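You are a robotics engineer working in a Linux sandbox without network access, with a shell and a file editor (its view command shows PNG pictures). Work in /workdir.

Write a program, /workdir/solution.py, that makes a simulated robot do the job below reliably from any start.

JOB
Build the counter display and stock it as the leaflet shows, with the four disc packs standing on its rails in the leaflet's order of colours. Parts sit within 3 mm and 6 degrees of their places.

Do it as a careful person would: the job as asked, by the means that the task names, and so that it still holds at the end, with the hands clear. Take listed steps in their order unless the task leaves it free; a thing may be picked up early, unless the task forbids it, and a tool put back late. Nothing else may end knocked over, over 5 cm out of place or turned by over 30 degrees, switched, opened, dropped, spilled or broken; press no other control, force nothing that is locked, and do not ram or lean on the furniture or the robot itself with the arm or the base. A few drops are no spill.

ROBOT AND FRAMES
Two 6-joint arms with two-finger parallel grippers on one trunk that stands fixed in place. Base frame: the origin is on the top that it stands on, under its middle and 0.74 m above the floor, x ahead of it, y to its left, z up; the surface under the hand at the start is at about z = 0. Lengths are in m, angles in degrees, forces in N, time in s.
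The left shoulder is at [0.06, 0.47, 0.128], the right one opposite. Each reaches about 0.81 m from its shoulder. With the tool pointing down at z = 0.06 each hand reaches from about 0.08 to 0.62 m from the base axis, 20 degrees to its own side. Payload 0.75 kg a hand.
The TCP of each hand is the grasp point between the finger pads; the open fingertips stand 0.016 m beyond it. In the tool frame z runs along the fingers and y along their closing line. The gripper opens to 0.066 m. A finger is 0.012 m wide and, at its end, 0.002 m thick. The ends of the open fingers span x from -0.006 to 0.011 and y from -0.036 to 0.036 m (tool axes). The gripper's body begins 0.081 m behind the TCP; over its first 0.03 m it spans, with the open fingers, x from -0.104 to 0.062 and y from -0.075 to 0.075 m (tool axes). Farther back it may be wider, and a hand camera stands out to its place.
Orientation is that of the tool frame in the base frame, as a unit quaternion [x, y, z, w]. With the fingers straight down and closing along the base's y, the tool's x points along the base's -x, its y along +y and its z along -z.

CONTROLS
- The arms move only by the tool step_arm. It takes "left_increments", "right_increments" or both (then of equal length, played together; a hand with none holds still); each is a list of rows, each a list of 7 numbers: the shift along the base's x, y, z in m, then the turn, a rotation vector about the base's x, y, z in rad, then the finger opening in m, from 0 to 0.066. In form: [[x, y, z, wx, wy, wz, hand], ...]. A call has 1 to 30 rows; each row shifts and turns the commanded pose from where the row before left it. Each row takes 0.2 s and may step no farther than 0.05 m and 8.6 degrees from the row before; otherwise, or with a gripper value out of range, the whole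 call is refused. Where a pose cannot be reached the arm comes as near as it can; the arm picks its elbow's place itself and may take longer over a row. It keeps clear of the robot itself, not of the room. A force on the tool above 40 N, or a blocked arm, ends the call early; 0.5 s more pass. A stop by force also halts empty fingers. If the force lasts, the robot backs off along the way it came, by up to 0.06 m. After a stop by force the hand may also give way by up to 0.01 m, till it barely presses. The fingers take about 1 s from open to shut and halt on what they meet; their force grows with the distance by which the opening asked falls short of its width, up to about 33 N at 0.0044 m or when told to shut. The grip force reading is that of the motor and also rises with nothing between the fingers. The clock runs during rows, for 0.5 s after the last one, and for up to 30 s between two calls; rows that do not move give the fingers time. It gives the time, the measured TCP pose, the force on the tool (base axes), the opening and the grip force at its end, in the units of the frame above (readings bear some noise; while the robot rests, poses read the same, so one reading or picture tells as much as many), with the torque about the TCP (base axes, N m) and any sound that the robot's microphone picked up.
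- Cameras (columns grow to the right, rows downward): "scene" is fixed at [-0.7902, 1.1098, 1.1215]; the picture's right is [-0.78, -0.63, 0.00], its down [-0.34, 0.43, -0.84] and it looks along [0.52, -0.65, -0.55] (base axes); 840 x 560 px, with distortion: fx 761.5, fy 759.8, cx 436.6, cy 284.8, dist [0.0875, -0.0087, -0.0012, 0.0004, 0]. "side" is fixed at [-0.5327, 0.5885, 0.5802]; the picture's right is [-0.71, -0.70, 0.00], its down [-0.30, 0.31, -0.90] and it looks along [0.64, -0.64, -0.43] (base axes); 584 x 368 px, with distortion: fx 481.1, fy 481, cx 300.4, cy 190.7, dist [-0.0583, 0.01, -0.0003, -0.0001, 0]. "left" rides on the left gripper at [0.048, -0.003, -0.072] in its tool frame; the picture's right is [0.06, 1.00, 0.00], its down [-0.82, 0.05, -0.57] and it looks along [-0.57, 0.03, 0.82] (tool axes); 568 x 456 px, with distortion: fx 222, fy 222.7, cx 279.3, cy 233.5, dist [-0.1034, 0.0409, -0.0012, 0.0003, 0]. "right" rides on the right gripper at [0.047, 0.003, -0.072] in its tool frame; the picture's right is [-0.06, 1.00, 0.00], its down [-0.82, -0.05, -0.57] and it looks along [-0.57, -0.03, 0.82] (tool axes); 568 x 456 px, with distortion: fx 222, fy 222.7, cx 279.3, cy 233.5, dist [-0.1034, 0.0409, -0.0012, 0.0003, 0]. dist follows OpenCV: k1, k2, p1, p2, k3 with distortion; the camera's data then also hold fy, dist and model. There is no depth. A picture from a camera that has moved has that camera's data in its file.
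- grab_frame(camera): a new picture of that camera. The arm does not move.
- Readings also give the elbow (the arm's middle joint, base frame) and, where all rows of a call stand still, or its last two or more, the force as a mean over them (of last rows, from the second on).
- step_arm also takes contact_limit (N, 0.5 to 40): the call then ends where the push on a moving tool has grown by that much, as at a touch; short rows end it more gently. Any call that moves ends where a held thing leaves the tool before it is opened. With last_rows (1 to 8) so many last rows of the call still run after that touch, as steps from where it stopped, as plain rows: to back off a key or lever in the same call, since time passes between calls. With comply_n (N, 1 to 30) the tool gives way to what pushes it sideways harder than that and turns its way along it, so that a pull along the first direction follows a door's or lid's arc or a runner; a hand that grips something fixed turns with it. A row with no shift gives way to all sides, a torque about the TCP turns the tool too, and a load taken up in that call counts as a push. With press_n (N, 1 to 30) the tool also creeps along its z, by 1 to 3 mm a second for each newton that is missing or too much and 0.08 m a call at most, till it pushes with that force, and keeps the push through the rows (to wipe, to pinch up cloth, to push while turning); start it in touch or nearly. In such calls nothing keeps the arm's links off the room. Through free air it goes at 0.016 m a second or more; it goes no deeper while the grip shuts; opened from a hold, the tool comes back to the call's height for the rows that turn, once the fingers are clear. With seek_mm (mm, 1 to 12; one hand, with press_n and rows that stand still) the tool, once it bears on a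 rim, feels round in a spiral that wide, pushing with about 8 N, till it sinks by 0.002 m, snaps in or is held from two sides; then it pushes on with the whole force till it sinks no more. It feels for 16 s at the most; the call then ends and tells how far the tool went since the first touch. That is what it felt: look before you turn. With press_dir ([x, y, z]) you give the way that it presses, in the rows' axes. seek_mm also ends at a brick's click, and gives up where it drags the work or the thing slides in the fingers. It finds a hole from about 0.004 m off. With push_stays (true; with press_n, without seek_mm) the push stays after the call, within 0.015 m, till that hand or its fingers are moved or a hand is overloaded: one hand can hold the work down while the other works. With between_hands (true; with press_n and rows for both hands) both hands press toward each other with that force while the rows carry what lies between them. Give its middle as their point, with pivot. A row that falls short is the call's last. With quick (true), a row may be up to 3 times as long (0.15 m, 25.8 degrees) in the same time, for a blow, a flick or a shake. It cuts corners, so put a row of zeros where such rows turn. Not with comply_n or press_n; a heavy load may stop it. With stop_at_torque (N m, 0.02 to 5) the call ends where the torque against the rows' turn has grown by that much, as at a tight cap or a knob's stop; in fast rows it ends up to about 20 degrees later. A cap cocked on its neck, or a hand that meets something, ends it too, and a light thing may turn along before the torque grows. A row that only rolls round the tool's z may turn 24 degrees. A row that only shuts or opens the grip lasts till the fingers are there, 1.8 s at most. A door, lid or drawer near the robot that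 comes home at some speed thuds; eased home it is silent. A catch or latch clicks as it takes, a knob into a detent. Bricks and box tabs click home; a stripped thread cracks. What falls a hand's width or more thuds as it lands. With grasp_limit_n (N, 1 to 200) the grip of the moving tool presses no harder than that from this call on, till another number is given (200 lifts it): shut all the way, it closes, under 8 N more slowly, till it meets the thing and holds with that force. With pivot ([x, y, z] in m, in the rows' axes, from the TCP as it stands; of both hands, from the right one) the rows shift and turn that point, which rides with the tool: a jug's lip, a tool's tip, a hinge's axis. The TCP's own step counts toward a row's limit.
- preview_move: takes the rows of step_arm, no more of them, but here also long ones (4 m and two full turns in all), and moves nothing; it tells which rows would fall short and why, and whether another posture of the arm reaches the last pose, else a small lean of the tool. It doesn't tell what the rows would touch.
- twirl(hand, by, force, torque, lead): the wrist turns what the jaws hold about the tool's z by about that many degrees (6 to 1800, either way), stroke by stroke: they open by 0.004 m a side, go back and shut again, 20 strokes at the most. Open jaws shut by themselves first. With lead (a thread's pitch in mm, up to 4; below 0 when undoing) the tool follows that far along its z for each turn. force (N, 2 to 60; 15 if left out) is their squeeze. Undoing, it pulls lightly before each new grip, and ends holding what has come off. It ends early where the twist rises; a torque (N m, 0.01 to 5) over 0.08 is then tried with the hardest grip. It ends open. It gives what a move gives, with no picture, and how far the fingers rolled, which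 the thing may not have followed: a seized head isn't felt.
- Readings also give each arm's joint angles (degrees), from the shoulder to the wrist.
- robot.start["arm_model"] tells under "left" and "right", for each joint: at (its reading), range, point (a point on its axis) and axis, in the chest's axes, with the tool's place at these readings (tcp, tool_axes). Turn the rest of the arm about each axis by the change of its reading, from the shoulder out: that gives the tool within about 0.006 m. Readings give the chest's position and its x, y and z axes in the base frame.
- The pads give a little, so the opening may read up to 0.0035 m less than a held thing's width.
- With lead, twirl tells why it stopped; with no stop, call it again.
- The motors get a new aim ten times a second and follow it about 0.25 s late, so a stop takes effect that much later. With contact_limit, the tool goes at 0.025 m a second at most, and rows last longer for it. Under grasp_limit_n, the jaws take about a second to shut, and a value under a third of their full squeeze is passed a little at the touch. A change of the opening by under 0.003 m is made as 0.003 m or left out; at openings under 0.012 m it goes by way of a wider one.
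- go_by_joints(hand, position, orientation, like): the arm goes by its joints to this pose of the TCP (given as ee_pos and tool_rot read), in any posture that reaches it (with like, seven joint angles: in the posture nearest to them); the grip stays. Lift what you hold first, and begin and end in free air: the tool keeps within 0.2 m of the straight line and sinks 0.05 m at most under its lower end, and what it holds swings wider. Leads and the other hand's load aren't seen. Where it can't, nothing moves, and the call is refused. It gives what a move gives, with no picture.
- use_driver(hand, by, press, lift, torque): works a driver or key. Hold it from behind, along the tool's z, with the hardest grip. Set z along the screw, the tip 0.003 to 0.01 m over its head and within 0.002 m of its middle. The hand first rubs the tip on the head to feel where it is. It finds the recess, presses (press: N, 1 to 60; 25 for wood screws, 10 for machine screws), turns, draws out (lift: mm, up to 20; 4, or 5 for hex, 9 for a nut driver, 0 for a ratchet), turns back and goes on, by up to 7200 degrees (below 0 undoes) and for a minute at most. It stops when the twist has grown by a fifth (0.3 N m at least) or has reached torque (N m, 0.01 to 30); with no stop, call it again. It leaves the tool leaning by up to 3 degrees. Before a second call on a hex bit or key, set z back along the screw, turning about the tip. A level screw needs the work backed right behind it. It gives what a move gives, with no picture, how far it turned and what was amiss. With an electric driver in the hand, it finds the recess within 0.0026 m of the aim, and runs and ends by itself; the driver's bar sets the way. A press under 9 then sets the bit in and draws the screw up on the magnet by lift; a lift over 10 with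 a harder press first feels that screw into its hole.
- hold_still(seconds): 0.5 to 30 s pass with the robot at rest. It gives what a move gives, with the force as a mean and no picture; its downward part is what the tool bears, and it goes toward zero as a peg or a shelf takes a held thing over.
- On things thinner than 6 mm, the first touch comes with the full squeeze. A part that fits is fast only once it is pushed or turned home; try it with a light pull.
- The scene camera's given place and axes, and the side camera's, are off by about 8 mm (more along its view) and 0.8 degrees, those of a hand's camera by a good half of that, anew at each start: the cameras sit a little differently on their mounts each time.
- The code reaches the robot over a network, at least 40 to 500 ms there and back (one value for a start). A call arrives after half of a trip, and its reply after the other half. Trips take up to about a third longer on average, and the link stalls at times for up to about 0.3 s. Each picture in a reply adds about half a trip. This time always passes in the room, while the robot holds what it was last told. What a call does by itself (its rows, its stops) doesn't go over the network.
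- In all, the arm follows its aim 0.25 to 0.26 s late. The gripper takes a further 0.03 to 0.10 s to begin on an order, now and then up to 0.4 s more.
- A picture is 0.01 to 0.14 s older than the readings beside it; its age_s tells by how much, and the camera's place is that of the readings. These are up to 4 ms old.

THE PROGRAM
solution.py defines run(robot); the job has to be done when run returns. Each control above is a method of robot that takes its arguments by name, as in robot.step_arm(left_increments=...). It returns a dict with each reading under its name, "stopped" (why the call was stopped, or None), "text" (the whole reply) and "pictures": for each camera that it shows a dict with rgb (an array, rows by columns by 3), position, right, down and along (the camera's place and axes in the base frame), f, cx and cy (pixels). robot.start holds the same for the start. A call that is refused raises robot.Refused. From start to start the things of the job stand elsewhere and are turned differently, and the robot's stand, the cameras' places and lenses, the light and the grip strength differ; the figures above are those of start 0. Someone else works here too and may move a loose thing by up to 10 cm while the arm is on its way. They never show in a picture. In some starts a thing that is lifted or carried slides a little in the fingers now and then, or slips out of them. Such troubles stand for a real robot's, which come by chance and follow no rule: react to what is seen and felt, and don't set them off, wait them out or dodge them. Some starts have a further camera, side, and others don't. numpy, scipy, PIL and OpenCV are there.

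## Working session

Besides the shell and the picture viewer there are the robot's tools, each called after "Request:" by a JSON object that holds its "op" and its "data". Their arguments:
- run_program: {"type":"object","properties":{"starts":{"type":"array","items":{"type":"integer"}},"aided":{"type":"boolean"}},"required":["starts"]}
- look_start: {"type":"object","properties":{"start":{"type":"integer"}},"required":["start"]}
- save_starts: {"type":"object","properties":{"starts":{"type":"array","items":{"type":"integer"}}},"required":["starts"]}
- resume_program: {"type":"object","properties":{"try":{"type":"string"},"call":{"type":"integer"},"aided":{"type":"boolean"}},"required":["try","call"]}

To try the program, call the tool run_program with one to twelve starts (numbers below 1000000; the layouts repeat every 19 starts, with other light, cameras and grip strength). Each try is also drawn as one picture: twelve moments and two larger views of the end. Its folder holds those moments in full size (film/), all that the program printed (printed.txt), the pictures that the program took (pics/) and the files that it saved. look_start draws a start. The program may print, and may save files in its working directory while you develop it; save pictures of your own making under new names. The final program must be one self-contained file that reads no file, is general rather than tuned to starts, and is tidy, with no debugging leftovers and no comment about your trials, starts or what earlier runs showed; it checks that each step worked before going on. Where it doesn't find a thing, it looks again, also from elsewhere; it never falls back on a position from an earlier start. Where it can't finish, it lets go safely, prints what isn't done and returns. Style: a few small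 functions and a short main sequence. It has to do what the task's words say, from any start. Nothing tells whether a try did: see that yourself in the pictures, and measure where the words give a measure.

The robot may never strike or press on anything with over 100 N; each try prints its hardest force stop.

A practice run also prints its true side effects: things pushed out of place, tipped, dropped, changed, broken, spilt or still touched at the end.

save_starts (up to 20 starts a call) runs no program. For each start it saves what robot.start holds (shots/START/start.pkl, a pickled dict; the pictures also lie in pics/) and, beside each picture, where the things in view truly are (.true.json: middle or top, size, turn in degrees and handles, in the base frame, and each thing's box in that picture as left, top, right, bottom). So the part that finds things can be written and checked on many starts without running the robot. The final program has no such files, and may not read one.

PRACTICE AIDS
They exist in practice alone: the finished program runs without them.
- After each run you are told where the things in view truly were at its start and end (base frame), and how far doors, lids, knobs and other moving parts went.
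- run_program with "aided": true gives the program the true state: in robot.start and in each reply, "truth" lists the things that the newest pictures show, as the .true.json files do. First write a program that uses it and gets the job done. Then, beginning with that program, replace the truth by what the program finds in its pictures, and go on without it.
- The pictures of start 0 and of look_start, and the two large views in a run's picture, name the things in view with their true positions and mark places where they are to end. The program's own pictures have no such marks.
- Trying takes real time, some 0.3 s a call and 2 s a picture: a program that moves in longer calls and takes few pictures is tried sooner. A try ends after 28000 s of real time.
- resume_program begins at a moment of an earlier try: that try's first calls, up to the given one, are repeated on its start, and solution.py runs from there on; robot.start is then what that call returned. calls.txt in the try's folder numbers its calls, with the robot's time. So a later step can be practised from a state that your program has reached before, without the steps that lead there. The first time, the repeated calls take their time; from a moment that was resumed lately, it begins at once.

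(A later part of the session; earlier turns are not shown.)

```bash
cd /workdir && cat src/d_kin.py src/e_arm.py src/f_calib.py
```

```text
# ---------------------------------------------------------------- arms

UPPER_ARM, FOREARM, HAND = 305.94, 300.0, 200.0
JOINT_LIMITS = np.array([(-170, 170), (-88, 78), (16, 160), (-170, 170), (8, 122), (-170, 170)])
ERROR_SIZES = np.r_[spread(5, 5, 8, 0.5, 0.5, 0.5), spread(5, 5, 0.3, 0.3, 0.3, 0.3), 2, 1, 1, 3, 2, 1]


def forward(joints):
    """The tool's pose in the shoulder's frame."""
    return (turn("z", joints[0]) @ turn("y", joints[1]) @ shift(z=UPPER_ARM) @ turn("y", joints[2]) @ shift(z=FOREARM)
            @ turn("z", joints[3]) @ turn("y", joints[4]) @ turn("z", joints[5]) @ shift(z=HAND))


def backward(T):
    """The joint angles for a pose in the shoulder's frame; the elbow is straight where it is too far."""
    x, y, z = T[:3, 3] / MM - HAND * T[:3, 2]
    bend = math.acos(min(1, max(-1, (x * x + y * y + z * z - UPPER_ARM ** 2 - FOREARM ** 2) / (2 * UPPER_ARM * FOREARM))))
    lean = math.atan2(math.hypot(x, y), z) - math.atan2(FOREARM * math.sin(bend), UPPER_ARM + FOREARM * math.cos(bend))
    waist = math.atan2(y, x)
    M = (turn("z", waist / DEG) @ turn("y", (lean + bend) / DEG)).T @ T
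    return np.degrees([waist, lean, bend, math.atan2(M[1, 2], M[0, 2]), math.acos(min(1, max(-1, M[2, 2]))),
                       math.atan2(M[2, 1], -M[2, 0])])


def margin(joints):
    return np.minimum(joints - JOINT_LIMITS[:, 0], JOINT_LIMITS[:, 1] - joints).min()


def sag(joints):
    """By how much the aims of the joints must lead them to bear the arm's weight."""
    upper, fore = math.sin(joints[1] * DEG), math.sin((joints[1] + joints[2]) * DEG)
    outward = (turn("z", -joints[0]) @ forward(joints))[0, 2]
    return np.array([0, -0.7 * upper - 0.5 * fore - 0.25 * outward, -0.45 * fore - 0.15 * outward, 0,
                     -0.15 - 0.4 * outward, 0])


def camera_pose(data):
    return pose(Rotation.from_matrix(np.c_[data["right"], data["down"], data["along"]]).as_matrix(), data["position"])


class Model:
    """Where an arm's tool and camera truly are at given joint readings."""

    def __init__(self, shoulder, mount, errors=np.zeros(18)):
        self.mount = mount @ nudge(errors[:6])
        self.stand = shoulder @ nudge(errors[6:12])
        self.zeros = errors[12:]

    def tool(self, joints):
        return self.stand @ forward(joints + self.zeros)

    def joints(self, tool):
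        return backward(inv(self.stand) @ tool) - self.zeros



PLAY = np.array([0.35, 0.65, 0.4, 0.2, 0.2, 0.5])
STIFFNESS = np.array([43, 265, 227, 10.4, 45, 10.4]) * DEG
DOWN = turn("y", 180)
WIDE = 0.066


def grid(x, y, z, step):
    """Points on the surface of a box (mm)."""
    axes = [np.linspace(a, b, math.ceil((b - a) / step) + 1) for a, b in (x, y, z)]
    points = np.array(list(itertools.product(*axes)))
    return points[((points == points.min(0)) | (points == points.max(0))).any(1)] * MM


FINGER_POINTS = np.vstack([grid((x0, x1), (y0, y1), (z, z), 7 if z > -20 else 12) for z, x0, x1, y0, y1 in (
    (17, 0, 10, 0, 2), (10, -3, 11, 0.5, 5), (2, -6, 12, 1, 8), (-8, -10, 14, 2, 12), (-20, -16, 17, 3, 18),
    (-34, -22, 21, 5, 25), (-48, -30, 26, 6, 28), (-62, -30, 22, 7, 28))])
PALM_POINTS = np.vstack([grid((-34, 16), (-76, 76), (-102, -74), 13), grid((28, 62), (-12, 12), (-96, -69), 12),
                         grid((-110, -45), (-26, 26), (-138, -88), 17), grid((-40, 28), (-30, 30), (-215, -120), 24)])
LIMB_POINTS = grid((-30, 30), (-30, 30), (0, 320), 60)


def hand_points(opening):
    finger = FINGER_POINTS + [0, opening / 2, 0]
    return np.vstack([finger, finger * [1, -1, 1], PALM_POINTS])


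def hand_things(tool, opening):
    finger = tool @ shift(y=opening / 2 / MM)
    return [Thing("hand", PALM, tool), Thing("hand", FINGER, finger),
            Thing("hand", FINGER, finger @ shift(y=-opening / MM) @ np.diag([1, -1, 1, 1]))]


def distance(points, things, most=0.03):
    """The least distance from the points to these things, up to `most`."""
    for thing in things:
        local = carry(inv(thing.pose), points)
        near = local[np.maximum(thing.shape.low - local, local - thing.shape.high).max(1) < max(most, 0.002)]
        if len(near):
            most = min(most, thing.shape.distance(near).min())
    return most


class Arm:
    def __init__(self, robot, name, y):
        self.robot, self.name, self.shoulder = robot, name, shift(60, y, 128)
        self.home = np.array([-math.copysign(15, y), -22, 105, 0, 97, 0])
        self.load = self.grip = self.chosen = self.tone = None
        self.read(robot.start)
        self.aim, self.asked = self.joints, WIDE
        self.trim, self.side, self.force = np.zeros(6), np.zeros(6), np.zeros(3)
        data = robot.start["pictures"][name]
        self.optics = (np.array([data["f"], data["fy"]]), np.array([data["cx"], data["cy"]]),
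                       np.array(data["rgb"].shape[1::-1]), data["dist"])
        self.mount = inv(self.shoulder @ forward(self.joints)) @ camera_pose(data)
        self.model = Model(self.shoulder, self.mount)

    def read(self, reply):
        reading = pose(Rotation.from_quat(reply[self.name + "_tool_rot"]).as_matrix(), reply[self.name + "_ee_pos"])
        self.joints = backward(inv(self.shoulder) @ reading)
        self.opening, self.posture = reply[self.name + "_opening"], reply[self.name + "_joint angles"]
        if self.load:
            self.load.pose = self.tool @ inv(self.grip)

    @property
    def tool(self):
        return self.model.tool(self.joints)

    def holds(self, width):
        """Whether the shut fingers stand as far apart as a thing of this width would keep them."""
        return max(0.4 * width, 0.95 * width - 0.004) < self.opening < 1.05 * width + 0.002

    def look(self):
        data = self.robot.grab_frame(camera=self.name)["pictures"][self.name]
        self.joints = backward(inv(self.shoulder) @ camera_pose(data) @ inv(self.mount))
        return Picture(self, self.joints, self.opening, data["rgb"])

    def limbs(self, joints):
        upper = self.model.stand @ turn("z", joints[0]) @ turn("y", joints[1])
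        return [Thing("arm", UPPER_LIMB, upper), Thing("arm", LIMB, upper @ shift(z=UPPER_ARM) @ turn("y", joints[2]))]

    def body(self, joints, opening):
        return self.limbs(joints) + hand_things(self.model.tool(joints), opening)

    def clearance(self, joints, opening, things, load=np.zeros((0, 3))):
        """How far the hand, the forearm and a load's points stay from the table, the arm itself and these things."""
        upper, fore = self.limbs(joints)
        hand = carry(self.model.tool(joints), np.vstack([hand_points(opening), load]))
        points = np.vstack([hand, carry(fore.pose, LIMB_POINTS)])
        return distance(points, things, min(points[:, 2].min() + 0.006, distance(hand, [upper], 0.07) - 0.04))

    def drive(self, aims, speed=1.0, rest=2):
        """Runs the joints' aims through these values, in rows that are short enough."""
        rows, last = [], forward(self.aim)
        for aim in aims:
            count = np.abs((aim - self.aim) / [3.5, 3, 4, 7, 7, 7]).max()
            for joints in np.linspace(self.aim, aim, 5):
                rate = offset(inv(forward(joints)) @ forward(joints + (aim - self.aim) / 100)) * 100
                count = max(count, np.linalg.norm(rate[:3]) / 0.04, np.linalg.norm(rate[3:]) / (7.5 * DEG))
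            for joints in np.linspace(self.aim, aim, int(count / speed) + 2)[1:]:
                T = forward(joints)
                rows.append([*(T[:3, 3] - last[:3, 3]), *offset(T @ inv(last))[3:], self.asked])
                last = T
            self.aim = aim
        rows += [[0] * 6 + [self.asked]] * rest
        for i in range(0, len(rows), 30):
            reply = self.robot.step_arm(**{self.name + "_increments": np.array(rows[i:i + 30]).tolist()})
            self.read(reply)
            if reply["stopped"] or "out of reach" in reply["text"]:
                self.aim, self.side, self.force = self.joints, np.zeros(6), np.zeros(3)
                raise Trouble(f"the {self.name} arm was stopped: {reply['stopped'] or 'out of reach'}")
        if self.load and not self.holds(self.chosen.width):
            raise Trouble(f"the {self.load.name} slipped out of the fingers")

    def follow(self, path, speed=1.0, rest=2, force=np.zeros(3)):
        """Leads the joints along a path, allowing for their sag and play, and builds up a force on the way."""
        aims, last = [], self.joints
        for joints, push in zip(path, np.linspace(self.force, force, len(path) + 1)[1:]):
            levers = np.array([self.model.tool(joints + 0.01 * e) - self.model.tool(joints) for e in np.eye(6)])
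            torques = levers[:, :3, 3] @ push / (0.01 * DEG)
            self.side = np.clip(self.side + (joints - last) / 0.15, -1, 1)
            aims.append(joints + sag(joints) + self.trim + PLAY * self.side + torques / STIFFNESS)
            last = joints
        self.force = force
        self.drive(aims, speed, rest)

    def anchor(self):
        """Sets the robot's commanded pose to the joints' aims, from which all rows are counted."""
        T = self.shoulder @ forward(self.aim)
        self.read(self.robot.go_by_joints(hand=self.name, position=T[:3, 3].tolist(), like=self.posture,
                                          orientation=Rotation.from_matrix(T[:3, :3]).as_quat().tolist()))

    def grasp(self, opening):
        self.asked = opening
        self.drive([], rest=4)

    def slide(self, *goals, speed=1.0, force=np.zeros(3)):
        """Moves the tool along straight lines."""
        self.follow([q for a, b in zip((self.tool, *goals), goals) for q in self.line(a, b)], speed, 2, force)

    def settle(self, tool, within=0.0012):
        """Brings the tool to a pose in free air, trimming the joints' aims by what they miss."""
        self.slide(tool)
        for _ in range(5):
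            error = offset(inv(tool) @ self.tool)
            if np.linalg.norm(error * [1, 1, 1, 0.08, 0.08, 0.08]) < within:
                return
            self.trim = np.clip(self.trim + 0.5 * (self.model.joints(tool) - self.joints), -1.5, 1.5)
            self.slide(tool)

    def line(self, start, goal):
        """Joint angles along the straight line between two poses of the tool."""
        step = np.r_[goal[:3, 3] - start[:3, 3], offset(goal @ inv(start))[3:]]
        count = int(max(np.linalg.norm(step[:3]) / 0.004, np.linalg.norm(step[3:]) / (2.5 * DEG))) + 1
        return [self.model.joints(pose(place=start[:3, 3]) @ nudge(step * s) @ pose(start[:3, :3]))
                for s in np.arange(1, count + 1) / count]

    def arches(self, start, goal):
        """Paths in joint space: plain arches from low to high, then ever more crooked ones."""
        def raised(joints, height, tuck):
            T = self.model.tool(joints)
            T[:2, 3] -= tuck * unit(T[:2, 3] - self.shoulder[:2, 3])
            T[2, 3] = max(T[2, 3], height)
            return self.model.joints(T)

        for crook, tuck, height in itertools.product(range(16), (0, 0.06, 0.14), (0.15, 0.2, 0.25, 0.3)):
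            vias = [raised(start, height, 0), raised(start, height, tuck), raised(goal, height, tuck), raised(goal, height, 0)]
            vias += np.repeat(RANDOM.normal(size=(2, 6)), 2, 0) * crook * [1, 1, 1, 2, 2, 2]
            path = [start, *np.clip(vias, *(JOINT_LIMITS + [3, -3]).T), goal]
            yield [b for a, b in zip(path, path[1:]) if np.abs(b - a).max() > 0.01] or [goal]

    def route(self, start, goal, gap):
        """The first path along which the gap to other things stays wide, or else the one where it stays widest."""
        best, best_path, ends = -0.6, None, (gap(start), gap(goal))
        for path in self.arches(start, goal):
            steps = np.vstack([np.linspace(a, b, int(np.abs((b - a) / [2, 2, 3, 6, 6, 8]).max()) + 2)[1:]
                               for a, b in zip([start] + path, path)])
            places = np.array([self.model.tool(joints)[:3, 3] for joints in (start, *steps)])
            wanted = np.minimum(*[end + 0.15 * np.linalg.norm(places[1:] - places[i], axis=1)
                                  for i, end in zip((0, -1), ends)]).clip(None, 0.025)
            spare = 0
            for i in RANDOM.permutation(len(steps)):
                spare = min(spare, (gap(steps[i]) - wanted[i]) / (abs(wanted[i]) + 0.005))
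                if spare < best:
                    break
            if spare > best:
                best, best_path = spare, path
            if best > -0.12:
                break
        if not best_path:
            raise Trouble(f"no clear way for the {self.name} arm")
        return best_path


# ---------------------------------------------------------------- calibration

def fit_arms(arms, base, sightings):
    """Fits the arms' errors and the base's place to sightings of the base."""
    first = base.pose

    def apply(values):
        for arm, errors in zip(arms, values[3:].reshape(-1, 18)):
            arm.model = Model(arm.shoulder, arm.mount, errors * ERROR_SIZES)
        base.pose = first @ shift(*values[:2]) @ turn("z", values[2])

    def misses(values):
        apply(values)
        return np.concatenate([values[3:]] + [
            weight @ offset(camera @ inv(p.arm.model.tool(p.joints) @ p.arm.model.mount) @ base.pose @ inv(seen))
            for p, camera, seen, weight in sightings])

    values = np.zeros(3 + 18 * len(arms))
    for loss in ("soft_l1", "cauchy"):
        values = least_squares(misses, values, loss=loss, f_scale=2.0, max_nfev=30).x
    return np.abs(misses(values)[18 * len(arms):]).reshape(-1, 6).max(1)


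def sight(picture, base, slack):
    """Where a picture shows the base, how well it matches there, and the weight that this deserves."""
    covariance = doubt(picture.camera, slack * spread(8, 8, 8, 3, 3, 3)) + doubt(base.pose, slack * spread(12, 12, 1, 0, 0, 5))
    motion, match, sure = align([picture], [base], covariance, tries=int(20 + 180 * slack))
    weight = np.linalg.cholesky(np.linalg.inv(sure + doubt(picture.camera, spread(0.2, 0.2, 0.2, 0.08, 0.08, 0.08)))).T
    return match, (picture, picture.camera, motion @ base.pose, weight)


def calibrate(arms, base, pictures):
    """Returns whether the pictures agree on the base once the arms' errors are allowed for."""
    for slack in (1.0, 0.3, 0.1):
        if slack == 0.3:
            ways = [Thing(base.name, base.shape, base.pose @ T) for T in (np.eye(4), shift(y=-5) @ turn("z", 180))]
            base.pose = max(ways, key=lambda way: sum(sight(p, way, slack)[0] for p in pictures)).pose
        found = [sight(p, base, slack) for p in pictures]
        sightings = [sighting for match, sighting in found if match > 0.5]
        misses = fit_arms(arms, base, sightings)
        for picture in pictures:
            picture.place()
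    print('   calibration', np.round([m for m, _ in found], 2), misses.round(1))
    return all(sum(s[0].arm is arm and miss < 4 for s, miss in zip(sightings, misses)) >= 5 for arm in arms)
```

```bash
cd /workdir && cat src/g_find.py src/h_plan.py
```

```text
# ---------------------------------------------------------------- finding things

VOXEL = 0.006
CORNER, CELLS = np.array([-0.02, -0.64, 0.003]), np.array([124, 194, 22])
CENTRES = CORNER + VOXEL * np.indices(CELLS).reshape(3, -1).T
HUES = {"walnut": (-52, -28, 0.14, 0.8), "beech": (-67, -46, 0.2, 0.8), "maroon": (-25, 20, 0.25, 0.9),
        "pink": (-26, 3, 0.2, 0.46), "yellow": (-92, -69, 0.25, 0.9), "green": (-150, -105, 0.18, 0.6)}
COLOURS = [*HUES, "white"]
PACK_COLOURS = ("pink", "yellow", "green", "white")
FAIR, GOOD = 0.45, 0.62
SLIGHT, FLAT, LOOSE = spread(1, 1, 1, 0.3, 0.3, 0.3), spread(3, 3, 0, 0, 0, 2), spread(3, 3, 2, 4, 4, 4)


def table_tone(pictures):
    """The logarithm of the bare table's colour in one camera."""
    spots = RANDOM.uniform((0.08, -0.4, 0), (0.45, 0.4, 0), (800, 3))
    tones = np.log(np.vstack([p.sample(p.project(spots)[None])[0][p.shows(spots)] for p in pictures]).clip(0) + 5)
    tones = tones[tones[:, 0] - tones[:, 2] < 0.12]
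    return np.median(tones - tones[:, 1:2], 0) + np.median(tones[:, 1])


def colour_masks(rgb, tone):
    """For each pixel: whether it has each of the colours, and last whether it is light enough to tell."""
    red, light, blue = np.moveaxis(np.log(rgb.clip(0) + 5) - tone, -1, 0)
    hue, strength = np.degrees(np.arctan2(blue - light, red - light)), np.hypot(blue - light, red - light)
    masks = [(hue > a) & (hue < b) & (strength > c) & (strength < d) for a, b, c, d in HUES.values()]
    masks.append((strength < 0.13) & (light > -0.55) & (light + 10 * (light - blue) > 0.42))
    telling = (light > -0.55) | (strength > 0.2)
    return np.stack([*masks, telling], -1) & telling[..., None]


def vote(pictures, screen=None):
    """For each voxel, how well the pictures agree on each colour there, leaving out what has a screen behind it."""
    total = np.zeros((len(CENTRES), len(COLOURS) + 1), np.float32)
    for picture in pictures:
        local = carry(inv(picture.camera), CENTRES)
        ahead = np.flatnonzero((local[:, 2] > 0.04) & (np.linalg.norm(local, axis=1) < 0.6))
        pixels = picture.project(CENTRES[ahead]).round().astype(int)
        within = ((pixels >= 0) & (pixels < picture.size)).all(1)
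        masks = colour_masks(cv2.GaussianBlur(picture.rgb, (0, 0), 1.0), picture.arm.tone)
        if screen is not None:
            eye, ends = carry(inv(screen.pose), picture.camera[:3, 3]), carry(inv(screen.pose), CENTRES[ahead])
            reach = eye[1] / (eye[1] - ends[:, 1] + 1e-9)
            hits = eye + reach[:, None] * (ends - eye)
            within &= (reach < 0) | ((hits < screen.shape.low - 0.004) | (hits > screen.shape.high + 0.004)).any(1)
        total[ahead[within]] += masks[pixels[within, 1], pixels[within, 0]]
    return (total[:, :-1] / (total[:, -1:] + 1)) ** 2


def probes(things):
    """Points in and around a group in its first member's frame, with the colour and the weight of each."""
    rows = []
    for thing in things:
        shape, place = thing.shape, inv(things[0].pose) @ thing.pose
        inner = RANDOM.uniform(shape.low, shape.high, (2000, 3))
        outer = RANDOM.uniform(shape.low - 0.02, shape.high + 0.02, (2000, 3))
        gaps = np.min([t.shape.distance(carry(inv(t.pose) @ thing.pose, outer))
                       for t in things if t.colour == thing.colour], 0)
        for points, weight in ((inner[shape.distance(inner) < 0], 1.0), (outer[(gaps > 0.01) & (gaps < 0.02)], -0.7)):
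            points = points[:200 // len(things)]
            labelled = (shape is TAG) & (points[:, 2] > 0)
            rows += [[*p, COLOURS.index("white" if label else thing.colour), weight / len(points) / len(things)]
                     for p, label in zip(carry(place, points), labelled)]
    rows = np.array(rows)
    return rows[:, :3], rows[:, 3].astype(int), rows[:, 4]


def propose(votes, things, rests, slack, count=6):
    """The few poses of a group's first member at which the votes fit the group best."""
    points, colours, weights = probes(things)

    def score(poses):
        cells = ((points @ poses[:, :3, :3].transpose(0, 2, 1) + poses[:, None, :3, 3] - CORNER) / VOXEL).round()
        above = (cells[..., 2] >= 0) | (weights < 0)
        return (votes[np.ravel_multi_index(np.moveaxis(cells.astype(int), -1, 0), CELLS, mode="clip"), colours] * above) @ weights

    def jostle(poses, sizes):
        steps, poses = RANDOM.normal(size=(len(poses), 6)) * sizes, poses.copy()
        poses[:, :3, :3] = Rotation.from_rotvec(steps[:, 3:]).as_matrix() @ poses[:, :3, :3]
        poses[:, :3, 3] += steps[:, :3]
        return poses

    seeds = RANDOM.choice(np.flatnonzero(weights > 0), 12000)
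    poses = jostle(np.array(rests)[RANDOM.integers(len(rests), size=len(seeds))], spread(0, 0, 0, 0, 0, 360))
    poses[:, :2, 3] = -np.einsum("nij,nj->ni", poses[:, :2, :3], points[seeds])
    for colour in set(colours):
        chance, these = votes[:, colour].astype(float) ** 2 + 1e-12, colours[seeds] == colour
        poses[these, :2, 3] += CENTRES[RANDOM.choice(len(chance), these.sum(), p=chance / chance.sum()), :2]
    poses = poses[np.argsort(-score(poses))[:120]]
    for scale in np.geomspace(3, 0.5, 10):
        tried = np.stack([poses] + [jostle(poses, scale * slack) for _ in range(9)], 1)
        scores = score(tried.reshape(-1, 4, 4)).reshape(len(poses), -1)
        poses = tried[np.arange(len(poses)), scores.argmax(1)]
    chosen = []
    for place, merit in sorted(zip(poses, scores.max(1)), key=lambda pair: -pair[1]):
        gaps = [things[0].shape.distance(carry(inv(other) @ place, things[0].shape.points[::5])).max() for other, _ in chosen]
        if len(chosen) < count and min(gaps, default=1) > 0.012:
            chosen.append((place, merit))
    return chosen


def best_pictures(pictures, things, others, count):
    """The pictures that show most of these things from nearest."""
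    points = np.vstack([carry(t.pose, t.shape.points[::len(t.shape.points) // 40]) for t in things])
    return sorted(pictures, key=lambda p: -p.shows(points + [0, 0, 0.001], others).mean()
                  / np.linalg.norm(p.camera[:3, 3] - things[0].middle))[:count]


def move(things, motion):
    for thing in things:
        thing.pose = motion @ thing.pose


def refine(pictures, things, sizes, others):
    """Moves things together to where the pictures show them nearby, and returns how well they match there."""
    motion, match, _ = align(pictures, things, doubt(pose(place=things[0].middle), sizes), others)
    if match > FAIR:
        move(things, motion)
    return match


def find(pictures, votes, things, rests, slack, others):
    """Moves a group to where the pictures show it best, and returns how well its edges match there."""
    best = 0.0, 0.0, things[0].pose
    for _ in range(3):
        for place, merit in [(best[2], 0.3)] + propose(votes, things, rests, slack):
            move(things, place @ inv(things[0].pose))
            match = refine(best_pictures(pictures, things, others, 5), things, slack + SLIGHT, others)
            best = max(best, (match + merit, match, things[0].pose), key=lambda entry: entry[0])
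        if best[1] > GOOD:
            break
    move(things, best[2] @ inv(things[0].pose))
    print("   found", things[0].name, things[0].colour, round(best[1], 2), round(best[0] - best[1], 2), things[0].middle.round(3))
    return best[1]


def erase(votes, things):
    """Takes away the votes that these things account for."""
    for thing in things:
        local = carry(inv(thing.pose), CENTRES)
        near = np.flatnonzero(np.maximum(thing.shape.low - local, local - thing.shape.high).max(1) < 0.008)
        votes[near[thing.shape.distance(local[near]) < 0.008]] = 0


def read_order(pictures, plan, others):
    """The packs' colours from left to right in the leaflet's view from above."""
    tally = np.zeros((4, len(COLOURS) + 1))
    for picture in best_pictures(pictures, [plan], others, 4):
        for counts, x in zip(tally, STRIPES):
            points = carry(plan.pose, np.array([(x + dx, -1, z) for dx in (-1.5, 1.5) for z in range(54, 71, 2)]) * MM)
            colours = picture.sample(picture.project(points)[None])[0][picture.shows(points, others)]
            counts += colour_masks(colours, picture.arm.tone).sum(0)
    tally[:, COLOURS.index("white")] = 0
    scores = {order: sum(counts[COLOURS.index(c)] / max(counts[-1], 1) for counts, c in zip(tally, order))
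              for order in itertools.permutations(PACK_COLOURS)}
    order = max(scores, key=scores.get)
    print("   order", order, scores[order])
    if scores[order] < 1.5:
        raise Trouble("the leaflet's order of colours could not be read")
    return order


# ---------------------------------------------------------------- choosing grips

class Grip:
    """The tool's pose in a part's frame, the width that it holds, and whether it can set the part in."""

    def __init__(self, tool, width, cost, final, play, spare):
        self.tool, self.width, self.cost, self.final = tool, width * MM, cost, final
        self.loose, self.snug = (width + play) * MM, (width + min(play, spare)) * MM


def grips(shape, width, closing, spots, tilts, liked=0, final=True, play=14, spare=8, bite=7):
    """Grips across a part, the fingertips `bite` beyond one of the spots and the hand leaning about their closing line."""
    found, across = [], {"x": turn("z", 90), "y": np.eye(4), "z": turn("x", 90)}[closing]
    for (rank, spot), tilt, flip in itertools.product(enumerate(spots), tilts, (0, 180)):
        tool = shift(*spot) @ across @ turn("y", tilt) @ DOWN @ turn("z", flip) @ shift(-5, 0, bite - 17)
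        if shape.distance(carry(tool, PALM_POINTS)).min() > 0.01:
            found.append(Grip(tool, width, 0.1 * (rank > 0) + abs(tilt - liked) / 300, final, play, spare))
    return found


def spins(step):
    return [turn("z", flip) @ turn("x", roll) for flip in (0, 180) for roll in range(0, 360, step)]


GRIPS = {
    BASE: grips(BASE, 18.2, "x", [(-110.9, 0, -2), (110.9, 0, -2)], range(-30, 31, 15), play=4.5),
    SIDE: grips(SIDE, 9, "x", [(0, -10, 16)], range(-70, 31, 10), -20)
    + grips(SIDE, 9, "x", [(0, 50, 78), (0, 50, 50), (0, -10, 20)], range(-90, 91, 15), final=False)
    + grips(SIDE, 30, "y", [(0, 50, 55), (0, 50, 80)], (-90, 90), final=False, bite=4),
    RAIL: grips(RAIL, 18, "y", [(0, 0, -1)], range(-45, 46, 15))
    + grips(RAIL, 18, "y", [(-41.5, 0, -1), (41.5, 0, -1)], range(-60, 61, 15), final=False),
    DISC: grips(DISC, 20, "x", [(0, 0, 19)], [0], play=12)
    + grips(DISC, 60, "y", [(0, 0, 21)], (-90, 90), final=False, play=6),
    SIGN: grips(SIGN, 4, "y", [(0, 0, 42), (-30, 0, 42), (30, 0, 42)], range(-60, 61, 15))
    + grips(SIGN, 4, "y", [(-65, 0, 42), (65, 0, 42)], range(-60, 61, 15), final=False)
    + grips(SIGN, 60, "z", [(-15, 0, 30), (15, 0, 30)], (0, 180), 90, final=False, play=6, bite=3),
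    TAG: grips(TAG, 4, "y", [(0, 0, 18)], range(-20, 21, 10), play=10, spare=4)
    + grips(TAG, 4, "y", [(0, 0, -6)], (-135, -120, 120, 135), final=False)
    + grips(TAG, 44, "x", [(0, 0, 12)], (-90, -45, 45, 90), final=False, bite=3)}
LIKENESSES = {BASE: [np.eye(4)], SIDE: [np.eye(4)], RAIL: spins(15), DISC: spins(10), SIGN: spins(360), TAG: [np.eye(4)]}
HOVER = {BASE: 0, SIDE: 28, RAIL: 30, DISC: 28, SIGN: 44, TAG: 28}
BACK = shift(z=-50)
HALF_IN = shift(z=-4) @ turn("x", 9) @ shift(z=15)
Hold = collections.namedtuple("Hold", "arm grip score place")


def ease(arm, stations, things):
    """How comfortably the arm takes these poses and openings: 1 at best, 0 where it cannot."""
    joints = np.array([arm.model.joints(tool) for tool, _ in stations])
    reach = min(1.0, min(margin(q) for q in joints) / 15, (joints[:, 2].min() - 10) / 35)
    lean = 1 + stations[0][0][2, 2]
    if reach <= 0 or lean > 1.2 or np.ptp(joints, axis=0).max() > 60:
        return 0.0
    room = 1.0
    for q, (_, opening) in zip(joints, stations):
        room = min(room, (arm.clearance(q, opening, things) - 0.0015) / 0.008) if room > 0 else 0.0
    return reach * math.sqrt(max(room, 0)) * (1 - 0.25 * lean)


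def entry(shape):
    """The pose, from its place, at which a part is let go."""
    return HALF_IN if shape is TAG else np.eye(4)


def best_hold(arm, grip, part, place, things, setting):
    """An arm's grip on a part at a place, in the most comfortable of the part's like poses there."""
    best, opening = Hold(arm, grip, 0.0, place), grip.snug if setting else grip.loose
    for likeness in LIKENESSES[part.shape]:
        tool = (place @ entry(part.shape) if setting else place) @ likeness @ grip.tool
        if (1 - grip.cost) * (0.75 - 0.25 * tool[2, 2]) > best.score:
            score = (1 - grip.cost) * ease(arm, [(tool, opening), (tool @ shift(z=-25), opening), (tool @ BACK, opening),
                                                 (shift(z=HOVER[part.shape]) @ tool, grip.width)], things)
            if score > best.score:
                best = Hold(arm, grip, score, place @ likeness)
    return best


def holds(arms, part, place, things, setting):
    """All holds that can set a part in at a place, or that can pick it up from there or have done so."""
    holding = [Hold(arm, arm.chosen, 1.0, place) for arm in arms if arm.load is part and not setting]
    found = holding or [best_hold(arm, grip, part, place, things, setting)
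                        for arm in arms for grip in GRIPS[part.shape] if grip.final or not setting]
    return [hold for hold in found if hold.score > 0]


def meeting(part, giver, taker, likeness, things):
    """A score and a pose in the air at which the part can pass from one hold to the other."""
    first, second = giver.grip.tool, likeness @ taker.grip.tool
    apart = min(distance(carry(b, hand_points(taker.grip.loose)), hand_things(a, giver.grip.loose))
                for a, b in ((first, second), (first @ BACK, second), (first, second @ BACK)))
    upright = pose(Rotation.align_vectors([[0, 0, -1], [0, giver.arm.shoulder[1, 3], 0]],
                                          [unit(first[:3, 2] + second[:3, 2]), second[:3, 2] - first[:3, 2]],
                                          [np.inf, 1])[0].as_matrix())
    best = 0.0, None
    for _ in range(30 * int(apart > 0.005)):
        place = shift(*RANDOM.uniform((200, -130, 120), (380, 130, 260))) \
            @ nudge(spread(0, 0, 0, 20, 20, 35) * RANDOM.normal(size=6)) @ upright
        score = min(1.0, (apart - 0.005) / 0.01) * (1 - place[2, 3])
        for hold, tool, other, far in ((giver, first, taker, second), (taker, second, giver, first)):
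            if score > best[0]:
                score *= ease(hold.arm, [(place @ tool, WIDE), (place @ tool @ BACK, WIDE)],
                              things + other.arm.limbs(other.arm.model.joints(place @ far)))
        if score > best[0] and min(carry(place, part.shape.points)[:, 2].min(),
                                   distance(carry(place, part.shape.points[::6]), things)) > 0.025:
            best = score, place
    return best


def plan(picks, sets, part, things):
    """A score, the hold that picks a part up, the one that sets it in, and where they meet if they are of two arms."""
    best = max(((a.score * b.score, a, b, None) for a in picks for b in sets if a.arm is b.arm and a.grip is b.grip),
               key=lambda entry: entry[0], default=(0.0, None, None, None))
    passes = [(a, b, likeness) for a in picks for b in sets if a.arm is not b.arm for likeness in LIKENESSES[part.shape]
              if -0.85 < a.grip.tool[:3, 2] @ (likeness @ b.grip.tool)[:3, 2] < 0.85]
    passes.sort(key=lambda entry: -entry[0].score * entry[1].score * RANDOM.uniform(0.6, 1))
    for a, b, likeness in passes[:400]:
        if 0.25 * a.score * b.score > best[0]:
            score, place = meeting(part, a, b, likeness, things)
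            best = max(best, (0.4 * a.score * b.score * score, a, b, (place, likeness)), key=lambda entry: entry[0])
    return best


def relay(arms, picks, sets, part, things):
    """A plan that only passes the part to a hold from which the other arm can take it back in a better one."""
    for grip in sorted(GRIPS[part.shape], key=lambda grip: grip.cost + RANDOM.uniform(0, 0.3)):
        for arm in arms:
            between = [Hold(arm, grip, 1.0, None)]
            way = plan([hold for hold in picks if hold.arm is not arm], between, part, things)
            if way[0] > 0.02 and plan(between, sets, part, things)[0] > 0.02:
                return way
    raise Trouble(f"no way to grip the {part.name} and set it in")


def workability(arms, base, jobs, things, least=0.0):
    """How well the worst of the jobs can be done with the base at a pose; gives up below `least`."""
    worst = 1.0
    for part, place, picks, built in jobs:
        others = things + [Thing(base.name, base.shape, base.pose)] + [Thing("part", shape, base.pose @ at) for shape, at in built]
        sets = holds(arms, part, base.pose @ place, others, True)
        worst = min(worst, max((a.score * b.score * (a.grip is b.grip if a.arm is b.arm else 0.3 * (part.shape is not TAG))
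                                for a in picks for b in sets), default=0.0))
        if worst <= least:
            break
    return worst


def drags(base, hold, things, count=400):
    """Paths, grown at random, along which a hold can drag the base clear of everything."""
    rim = base.shape.points[base.shape.points[:, 2] < -0.001][::2]
    rim = np.vstack([rim + [0, 0, z] for z in (0.002, 0.02)])
    start, paths = base.pose, [np.zeros((1, 3))]
    at = lambda v: shift(*v[:2]) @ start @ turn("z", v[2] / 2)
    room = distance(carry(start, rim), things)
    for _ in range(count * 4):
        towards = RANDOM.uniform(-200, 200, 3)
        path = min(paths, key=lambda path: np.linalg.norm(path[-1] - towards))
        step = path[-1] + 18 * unit(towards - path[-1])
        if distance(carry(at(step), rim), things) > min(0.014, room + 0.002 * (len(path) - 1)) and len(paths) < count \
                and ease(hold.arm, [(at(step) @ hold.grip.tool @ T, hold.grip.loose) for T in (np.eye(4), BACK)], things) > 0.3:
            paths.append(np.vstack([path, step]))
    return [[at(step) for step in path[1:]] for path in paths[1:]]
```

```bash
cd /workdir && cat src/i_bench.py src/j_handle.py
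```

```text
# ---------------------------------------------------------------- the bench and what is on it

UNKNOWN = Thing("unknown", Shape(None, slab("xyz", 0, 145, -100, 720, -700, 700), slab("xyz", 0, 270, 450, 720, -700, 700),
                                 step=500), np.eye(4))
MIDDLE = (0.29, 0.01, 0)
SPOTS = ((0.5, 0, 0.1), (0.46, 0.28, 0), (0.3, 0.38, 0), (0.15, 0.25, 0), (0.14, 0, 0))


class Bench:
    def __init__(self, robot):
        self.arms = [Arm(robot, "left", 470), Arm(robot, "right", -470)]
        self.tent = Thing("leaflet's back", TENT, shift(z=-500))
        self.fixed = [Thing("mast", MAST, np.eye(4)), Thing("wall", WALL, np.eye(4)), self.tent,
                      Thing("stand", STAND, shift(60, 470)), Thing("stand", STAND, shift(60, -470))]
        self.things = [Thing("base", BASE, shift(z=22))]
        self.lost, self.steps = [[self.base]], []

    @property
    def base(self):
        return self.things[0]

    @property
    def free(self):
        return [arm for arm in self.arms if not arm.load]

    def look(self):
        return [arm.look() for arm in self.arms]

    def other(self, arm):
        return self.arms[arm is self.arms[0]]

    def named(self, name):
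        return [thing for thing in self.things if thing.name == name]

    def group(self, carrier):
        return [carrier] + [thing for thing in self.things if thing.carrier is carrier]

    def hands(self):
        return [thing for arm in self.arms for thing in arm.body(arm.joints, arm.opening)]

    def without(self, *left_out):
        return [thing for thing in self.things + self.fixed if thing not in sum(self.lost, list(left_out))]

    def unknown(self):
        """The space to keep out of while something may be anywhere."""
        return [UNKNOWN] if self.lost else []

    def around(self, arm, *left_out):
        """All that one arm has to keep clear of, and that may hide something from its camera."""
        other = self.other(arm)
        return self.without(arm.load, *left_out) + other.body(other.joints, other.opening)

    def travel(self, arm, joints):
        things = self.around(arm) + self.unknown()
        load = carry(inv(arm.grip), arm.load.shape.points[::4]) if arm.load else np.zeros((0, 3))
        arm.trim = np.zeros(6)
        arm.follow(arm.route(arm.joints, joints, lambda q: arm.clearance(q, max(arm.opening, arm.asked), things, load)),
                   0.6 if arm.load else 1.0, rest=3)

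    def park(self, arm):
        if np.abs(arm.joints - arm.home).max() > 5:
            self.travel(arm, arm.home)

    def rest(self):
        """Parks both arms; one that the other has boxed in goes second."""
        for arm in self.arms:
            with contextlib.suppress(Trouble):
                self.park(arm)
        for arm in self.arms:
            self.park(arm)

    def views(self, arm, target, distances, count, avoid=()):
        """Joint angles, drawn at random, at which the hand is in the clear and its camera faces the target."""
        found, things = [], self.around(arm) + self.unknown() + list(avoid)
        for _ in range(40 * count):
            yaw, pitch, roll, far = RANDOM.uniform((-180, -30, -20, distances[0]), (180, 45, 20, distances[1]))
            tool = turn("z", yaw) @ turn("y", -pitch) @ turn("x", roll) @ DOWN
            tool[:3, 3] = target - tool[:3, :3] @ (arm.mount[:3, 3] + far * np.array([-0.35, 0, 0.94]))
            joints = arm.model.joints(tool)
            if len(found) < count and margin(joints) > 10 and arm.clearance(joints, WIDE, things) > 0.025:
                found.append(joints)
        return found

    def tour(self, arm, targets, distances, each):
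        """Pictures of each target from postures that differ as much as may be."""
        self.park(self.other(arm))
        stops, pictures, arm.asked = [], [], WIDE
        for target in targets:
            choice, chosen = np.array(self.views(arm, np.array(target), distances, 12 * each)), [0]
            while len(chosen) < min(each, len(choice)):
                chosen.append(np.linalg.norm((choice[:, None] - choice[chosen]) * [1, 1, 1, 1, 1, 0.5], axis=2).min(1).argmax())
            stops += [choice[i] for i in chosen if i < len(choice)]
        while stops:
            joints = stops.pop(np.argmin([np.abs((q - arm.joints) / [1, 1, 1, 2, 2, 2]).max() for q in stops]))
            try:
                self.travel(arm, joints)
                pictures.append(arm.look())
            except Trouble as trouble:
                print(f"A view was left out: {trouble}.")
        return pictures

    def survey(self, spots):
        return [picture for arm in self.free for picture in self.tour(
            arm, np.array(spots) * [1, np.sign(arm.shoulder[1, 3]), 1], (0.27, 0.36), 2)]

    def circle(self, target, each):
        return [picture for arm in self.free for picture in self.tour(arm, [(*target[:2], 0.02)], (0.22, 0.34), each)]

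    def watch(self, arm, things, avoid=()):
        """Brings a hand's camera to where it tells most about these things."""
        others, prior = self.around(arm, *things), np.linalg.inv(doubt(things[0].pose, LOOSE))

        def worth(joints):
            pixels, _, J = edge_terms(View(arm, joints, WIDE), things, others, 2000)
            J = J[np.unique(pixels // 4, axis=0, return_index=True)[1]]
            return np.linalg.slogdet(J.T @ J / 4 + prior)[1]

        arm.asked, middle = WIDE, np.mean([thing.middle for thing in things], 0)
        for joints in sorted(self.views(arm, middle, (0.15, 0.28), 120, avoid), key=worth)[::-1][:3]:
            with contextlib.suppress(Trouble):
                return self.travel(arm, joints)


def get_bearings(bench):
    """Finds the base, and from it the arms' errors; returns the pictures."""
    for arm in bench.arms:
        bench.park(arm)
        arm.anchor()
    base, target = bench.base, MIDDLE
    for _ in range(4):
        pictures = bench.circle(target, 7)
        for arm in bench.arms:
            arm.tone = table_tone([picture for picture in pictures if picture.arm is arm])
        base.pose = propose(vote(pictures), [base], [shift(z=22)], FLAT)[0][0]
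        if calibrate(bench.arms, base, pictures):
            return pictures
        target = base.middle
    raise Trouble("the base was not found")


def supplies():
    """The other things of the job in groups that stand together, each with its carrier first."""
    def carried(carrier, *parts):
        return [carrier] + [Thing(name, shape, place, carrier=carrier) for name, shape, place in parts]

    leaning = shift(z=5) @ turn("x", -29.3)
    return [carried(Thing("plan", PLAN, leaning), ("leaflet", LEAFLET, leaning)),
            carried(Thing("rack", RACK, shift(z=20)), ("side", SIDE, shift(-55, 0, 20)), ("side", SIDE, shift(0, 0, 20)),
                    ("tag", TAG, shift(52, 0, 20))),
            carried(Thing("sign rest", SIGN_REST, np.eye(4)), ("sign", SIGN, shift(z=5))),
            carried(Thing("rail rest", RAIL_REST, np.eye(4)), ("rail", RAIL, shift(0, -26, 19)), ("rail", RAIL, shift(0, 26, 19))),
            [Thing("pack rest", PACK_REST, np.eye(4))],
            *[[Thing("pack", DISC, shift(z=35), colour)] for colour in PACK_COLOURS]]


LYING = {SIDE: [np.eye(4), shift(z=4.5) @ turn("y", 90), shift(z=4.5) @ turn("y", -90)],
         RAIL: [shift(z=9), shift(z=19), shift(z=20) @ turn("y", 6)],
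         DISC: [shift(z=35), shift(z=10) @ turn("y", 90), shift(z=30) @ turn("y", 45)],
         SIGN: [shift(z=5), shift(z=2) @ turn("x", 90)],
         TAG: [np.eye(4), shift(z=2) @ turn("x", 90)]}


def ways_to_lie(thing):
    """The heights and leans at which a thing may have come to rest, and how loosely these are meant."""
    if thing.shape not in LYING:
        return [thing.pose], FLAT
    return [shift(z=floor) @ way for way in LYING[thing.shape] for floor in (0, 0, 0, 21)], LOOSE


def search(bench, pictures):
    """Finds all that is lost, looking again from elsewhere for what does not show."""
    for attempt in range(3):
        if attempt:
            pictures = bench.survey((MIDDLE, *SPOTS)) + (pictures if attempt > 1 else [])
        votes = None
        for group in list(bench.lost):
            if votes is None:
                votes = vote(pictures, *[thing for thing in bench.without() if thing.shape is LEAFLET])
                erase(votes, bench.without())
            if find(pictures, votes, group, *ways_to_lie(group[0]), bench.without(*bench.fixed)) > FAIR + 0.05:
                bench.lost.remove(group)
                erase(votes, group)
                if group[0].shape is PLAN:
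                    bench.tent.pose, votes = group[0].pose @ turn("x", 29.3) @ shift(z=-5), None
        if not bench.lost:
            return pictures
    raise Trouble("not found: " + ", ".join(group[0].name for group in bench.lost))


def take_stock(bench):
    """Finds all the things of the job; returns the leaflet's order of colours."""
    pictures = get_bearings(bench)
    bench.lost = supplies()
    bench.things += sum(bench.lost, [])
    pictures, plan = search(bench, pictures + bench.survey(SPOTS)), bench.named("plan")[0]
    for _ in range(3):
        with contextlib.suppress(Trouble):
            return read_order(pictures, plan, bench.without(*bench.group(plan)))
        pictures = [picture for arm in bench.arms for picture in bench.tour(arm, [plan.middle], (0.18, 0.3), 3)]
    raise Trouble("the leaflet's order of colours could not be read")


# ---------------------------------------------------------------- handling parts

LEAN = 12
PRESS = np.array([0, 0, -2.0])
# A tab's leading corners; how far it tips lengthwise; its depths and leans, and the depth that each must reach.
TABS = {SIDE: ([turn("z", a) @ shift(4.5, 0, -15) for a in (0, 180)], 0,
               [(4, LEAN, 1.5), (5, 0, 3), (10, 0, 7), (15, 0, 11)]),
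        TAG: ([turn("z", -90) @ np.diag([1, s, 1, 1]) @ shift(2, 6.5, -15) for s in (1, -1)], 10,
              [(5, 8, 2), (8, 6, 3.5)])}
# The height at which a part meets its opening, and the half length and half width of that.
OPENINGS = {RAIL: (21, 2.5, 3), DISC: (14, 3, 4), SIGN: (38, 1.4, 1.1)}


def show(T):
    return (offset(T) / spread(1, 1, 1, 1, 1, 1)).round(1)


def close_on(arm, part, place, grip):
    """Slides the open fingers over a part and shuts them."""
    tool = place @ grip.tool
    arm.settle(tool @ shift(z=-32), 0.0015)
    arm.slide(tool)
    arm.grasp(0.0)
    error = offset(inv(tool) @ arm.tool)
    print("      shut", show(inv(tool) @ arm.tool), arm.opening)
    if not arm.holds(grip.width):
        arm.grasp(grip.loose)
        raise Trouble(f"the fingers missed the {part.name}")
    arm.load, arm.chosen, arm.grip, part.carrier = part, grip, grip.tool @ nudge(error * [1, 0, 1, 0, 1, 0]), None


def let_go(arm):
    """Takes the strain out of the arm, opens the fingers and draws them back."""
    arm.load, arm.side = None, np.zeros(6)
    arm.slide(arm.tool)
    away = arm.tool @ BACK
    arm.grasp(arm.chosen.snug)
    arm.slide(away)


def pick(bench, part, hold):
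    """Grips a part where it stands and lifts it clear."""
    arm, grip = hold.arm, hold.grip
    bench.park(bench.other(arm))
    part.pose, arm.asked = hold.place, grip.loose
    bench.travel(arm, arm.model.joints(part.pose @ grip.tool @ BACK))
    before = part.pose
    pictures = [arm.look()]
    for thing, sizes in ((part.carrier or part, spread(4, 4, 0.5, 0.4, 0.4, 2)), (part, spread(1.5, 1.5, 0.3, 1, 1, 1))):
        match = refine(pictures, bench.group(thing), sizes, bench.around(arm, *bench.group(thing)))
        print("   pick", thing.name, round(match, 2), show(inv(before) @ part.pose))
        if match < FAIR:
            raise Missing(thing)
    close_on(arm, part, part.pose, grip)
    arm.slide(shift(z=HOVER[part.shape]) @ arm.tool, speed=0.5)


def see_grip(bench, arm, pictures):
    """Sees how the part lies in the fingers, searching wider where it seems to have slid."""
    part, best = arm.load, (0.0, np.eye(4))
    before = part.pose
    for slack, handicap in ((1, 0), (3, 0.06), (8, 0.12)):
        sizes = spread(1.5 * slack, 1, 1.5 * slack, 1, 2.5 * slack, 1)
        motion, match, _ = align(pictures, [part], doubt(arm.tool @ shift(5, 0, 10), sizes), bench.without(part) + bench.hands())
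        if match - handicap > best[0]:
            best = match - handicap, motion
        if best[0] > GOOD + 0.06:
            break
    print("      grip", slack, round(best[0], 2), show(inv(before) @ best[1] @ part.pose))
    if best[0] < FAIR:
        raise Trouble(f"the {part.name} was not seen in the fingers")
    part.pose = best[1] @ part.pose
    arm.grip = inv(part.pose) @ arm.tool


def see_display(bench, pictures):
    """Sees where the display stands, and corrects each picture's camera by what it shows of it."""
    display = bench.group(bench.base)
    frame = [thing for thing in display if thing.shape is not DISC]
    others, before = bench.without(*frame) + bench.hands(), bench.base.pose
    motion, match, _ = align(pictures, frame, doubt(before, spread(2, 2, 0.3, 0.1, 0.1, 1)), others)
    print("      display", round(match, 2), show(inv(before) @ motion @ before))
    if match < FAIR:
        raise Missing(bench.base)
    move(display, motion)
    for picture in pictures:
        motion, match, _ = align([picture], frame, doubt(picture.camera, spread(1, 1, 1, 0.2, 0.2, 0.2)), others, 10)
        if match > FAIR:
            picture.camera = inv(motion) @ picture.camera
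    return pictures


def hand_over(bench, giver, taker, place, likeness):
    part, grip = giver.arm.load, taker.grip
    bench.park(taker.arm)
    bench.travel(giver.arm, giver.arm.model.joints(place @ giver.arm.grip))
    taker.arm.asked = grip.loose
    bench.travel(taker.arm, taker.arm.model.joints(part.pose @ likeness @ grip.tool @ BACK))
    see_grip(bench, giver.arm, bench.look())
    close_on(taker.arm, part, part.pose @ likeness, grip)
    let_go(giver.arm)
    bench.park(giver.arm)


def tuck_in(bench, arm, goal):
    """Leans a part so that a corner of its tab finds the slot, draws that corner to the wall and rights the part."""
    corners, tip, stages = TABS[arm.load.shape]

    def at(x, y, depth, lean=LEAN, yaw=0):
        return (goal @ corner @ shift(x, y * tip / 10, 15 - depth) @ turn("z", yaw) @ turn("y", lean)
                @ turn("x", -tip * (lean == LEAN)) @ inv(corner) @ arm.grip)

    def where(t):
        print("      " + t, show(inv(corner) @ shift(z=-15) @ inv(goal) @ arm.load.pose @ corner))

    scores = []
    for corner in corners:
        scores.append(ease(arm, [(at(0, 0, depth), arm.opening) for depth in (4, -4)], bench.around(arm)))
    corner = corners[np.argmax(scores)]
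    drag = PRESS + (goal @ corner)[:3, :2] @ [1.5, tip / 10]
    arm.settle(at(-2.5, -4, -5), 0.0015)
    arm.slide(at(-2.5, -4, 2), speed=0.5, force=PRESS); where("down")
    arm.slide(*[at(*xy, 3) for xy in np.linspace((-2.5, -4), (0.3, 0.5), 6)], force=drag); where("drag")
    arm.slide(*[at(0.3, 0.5, 4, LEAN, yaw) for yaw in (1, 2, 0, -2, 0, 1, -1, 0)], force=drag); where("yaw")
    for depth, lean, needed in stages:
        arm.slide(at(0.3, 0, depth, lean), force=PRESS + (drag - PRESS) * (lean > 6)); where("deeper")
        if (inv(goal) @ arm.load.pose @ corner)[2, 3] > -needed * MM:
            return False
    return True


def feel_in(bench, arm, goal):
    """Lowers a part step by step; where it is held up, it is lifted and tried wherever the opening may still be."""
    height, *window = OPENINGS[arm.load.shape]
    spots = np.stack(np.meshgrid(*[np.arange(-4, 4.01, 0.1)] * 2), -1)
    chance, aim, bias = np.exp(-0.5 * ((spots / 1.3) ** 2).sum(2)), np.zeros(2), np.zeros(2)
    arm.settle(goal @ shift(z=height) @ arm.grip)
    for _ in range(30):
        target = max(height - 5, -2)
        arm.slide(goal @ shift(*(aim + bias), target) @ arm.grip, speed=0.7)
        *landed, height = (inv(goal) @ arm.load.pose)[:3, 3] / MM
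        print("      feel", aim.round(1), show(inv(goal) @ arm.load.pose))
        if height < 2.5 and (arm.load.shape is not DISC or abs(landed[0]) < 1):
            arm.slide(goal @ shift(*landed) @ arm.grip, force=PRESS)
            return True
        bias = np.clip(bias + 0.35 * (aim - landed), -2.5, 2.5)
        if height < 2.5:
            aim = np.zeros(2)
        elif height > target + 2.5:
            for tried, weight in ((landed, 0.85), (aim, 0.15)):
                chance *= 1 - weight * np.exp(-0.5 * (((spots - tried) / window) ** 2).sum(2))
            aim = spots.reshape(-1, 2)[cv2.GaussianBlur(chance, (0, 0), 7 * window[0], None, 7 * window[1]).argmax()]
        else:
            continue
        arm.slide(shift(z=2.5) @ arm.tool, goal @ shift(*(aim + bias), height + 2.5) @ arm.grip)
        height += 1
    return False


def miss(part, goal):
    """How far the farthest point of a part lies from where it belongs."""
    points = carry(inv(goal) @ part.pose, part.shape.points[::5])
    return np.abs(part.shape.distance(points)).max()


def is_home(bench, arm, place):
    """Whether the pictures show the held part in its place; the tag is let go half in, and drops home."""
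    part = arm.load
    if part.shape is TAG:
        return True
    see_grip(bench, arm, see_display(bench, bench.look()))
    goal = bench.base.pose @ place
    print("   set", part.name, show(inv(goal) @ part.pose), round(miss(part, goal) / MM, 1))
    return miss(part, goal) < 0.004 and (part.shape is not DISC or abs((inv(goal) @ part.pose)[0, 3]) < 0.0018)


def set_in(bench, arm, place):
    """Sets the held part into its place on the base while the other hand's camera watches."""
    part, base, hover = arm.load, bench.base, shift(z=HOVER[arm.load.shape])
    tool = base.pose @ place @ entry(part.shape) @ arm.grip
    bench.park(bench.other(arm))
    bench.travel(arm, arm.model.joints(hover @ tool))
    bench.watch(bench.other(arm), [part], arm.body(arm.model.joints(tool @ BACK), WIDE))
    for _ in range(5):
        see_grip(bench, arm, see_display(bench, bench.look()))
        if (tuck_in if part.shape in TABS else feel_in)(bench, arm, base.pose @ place) and is_home(bench, arm, place):
            let_go(arm)
            part.pose = base.pose @ place
            return
        arm.slide(pose(place=[0, 0, (hover @ base.pose @ place)[2, 3] - part.pose[2, 3]]) @ arm.tool, speed=0.5)
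    raise Trouble(f"the {part.name} did not go in")
```

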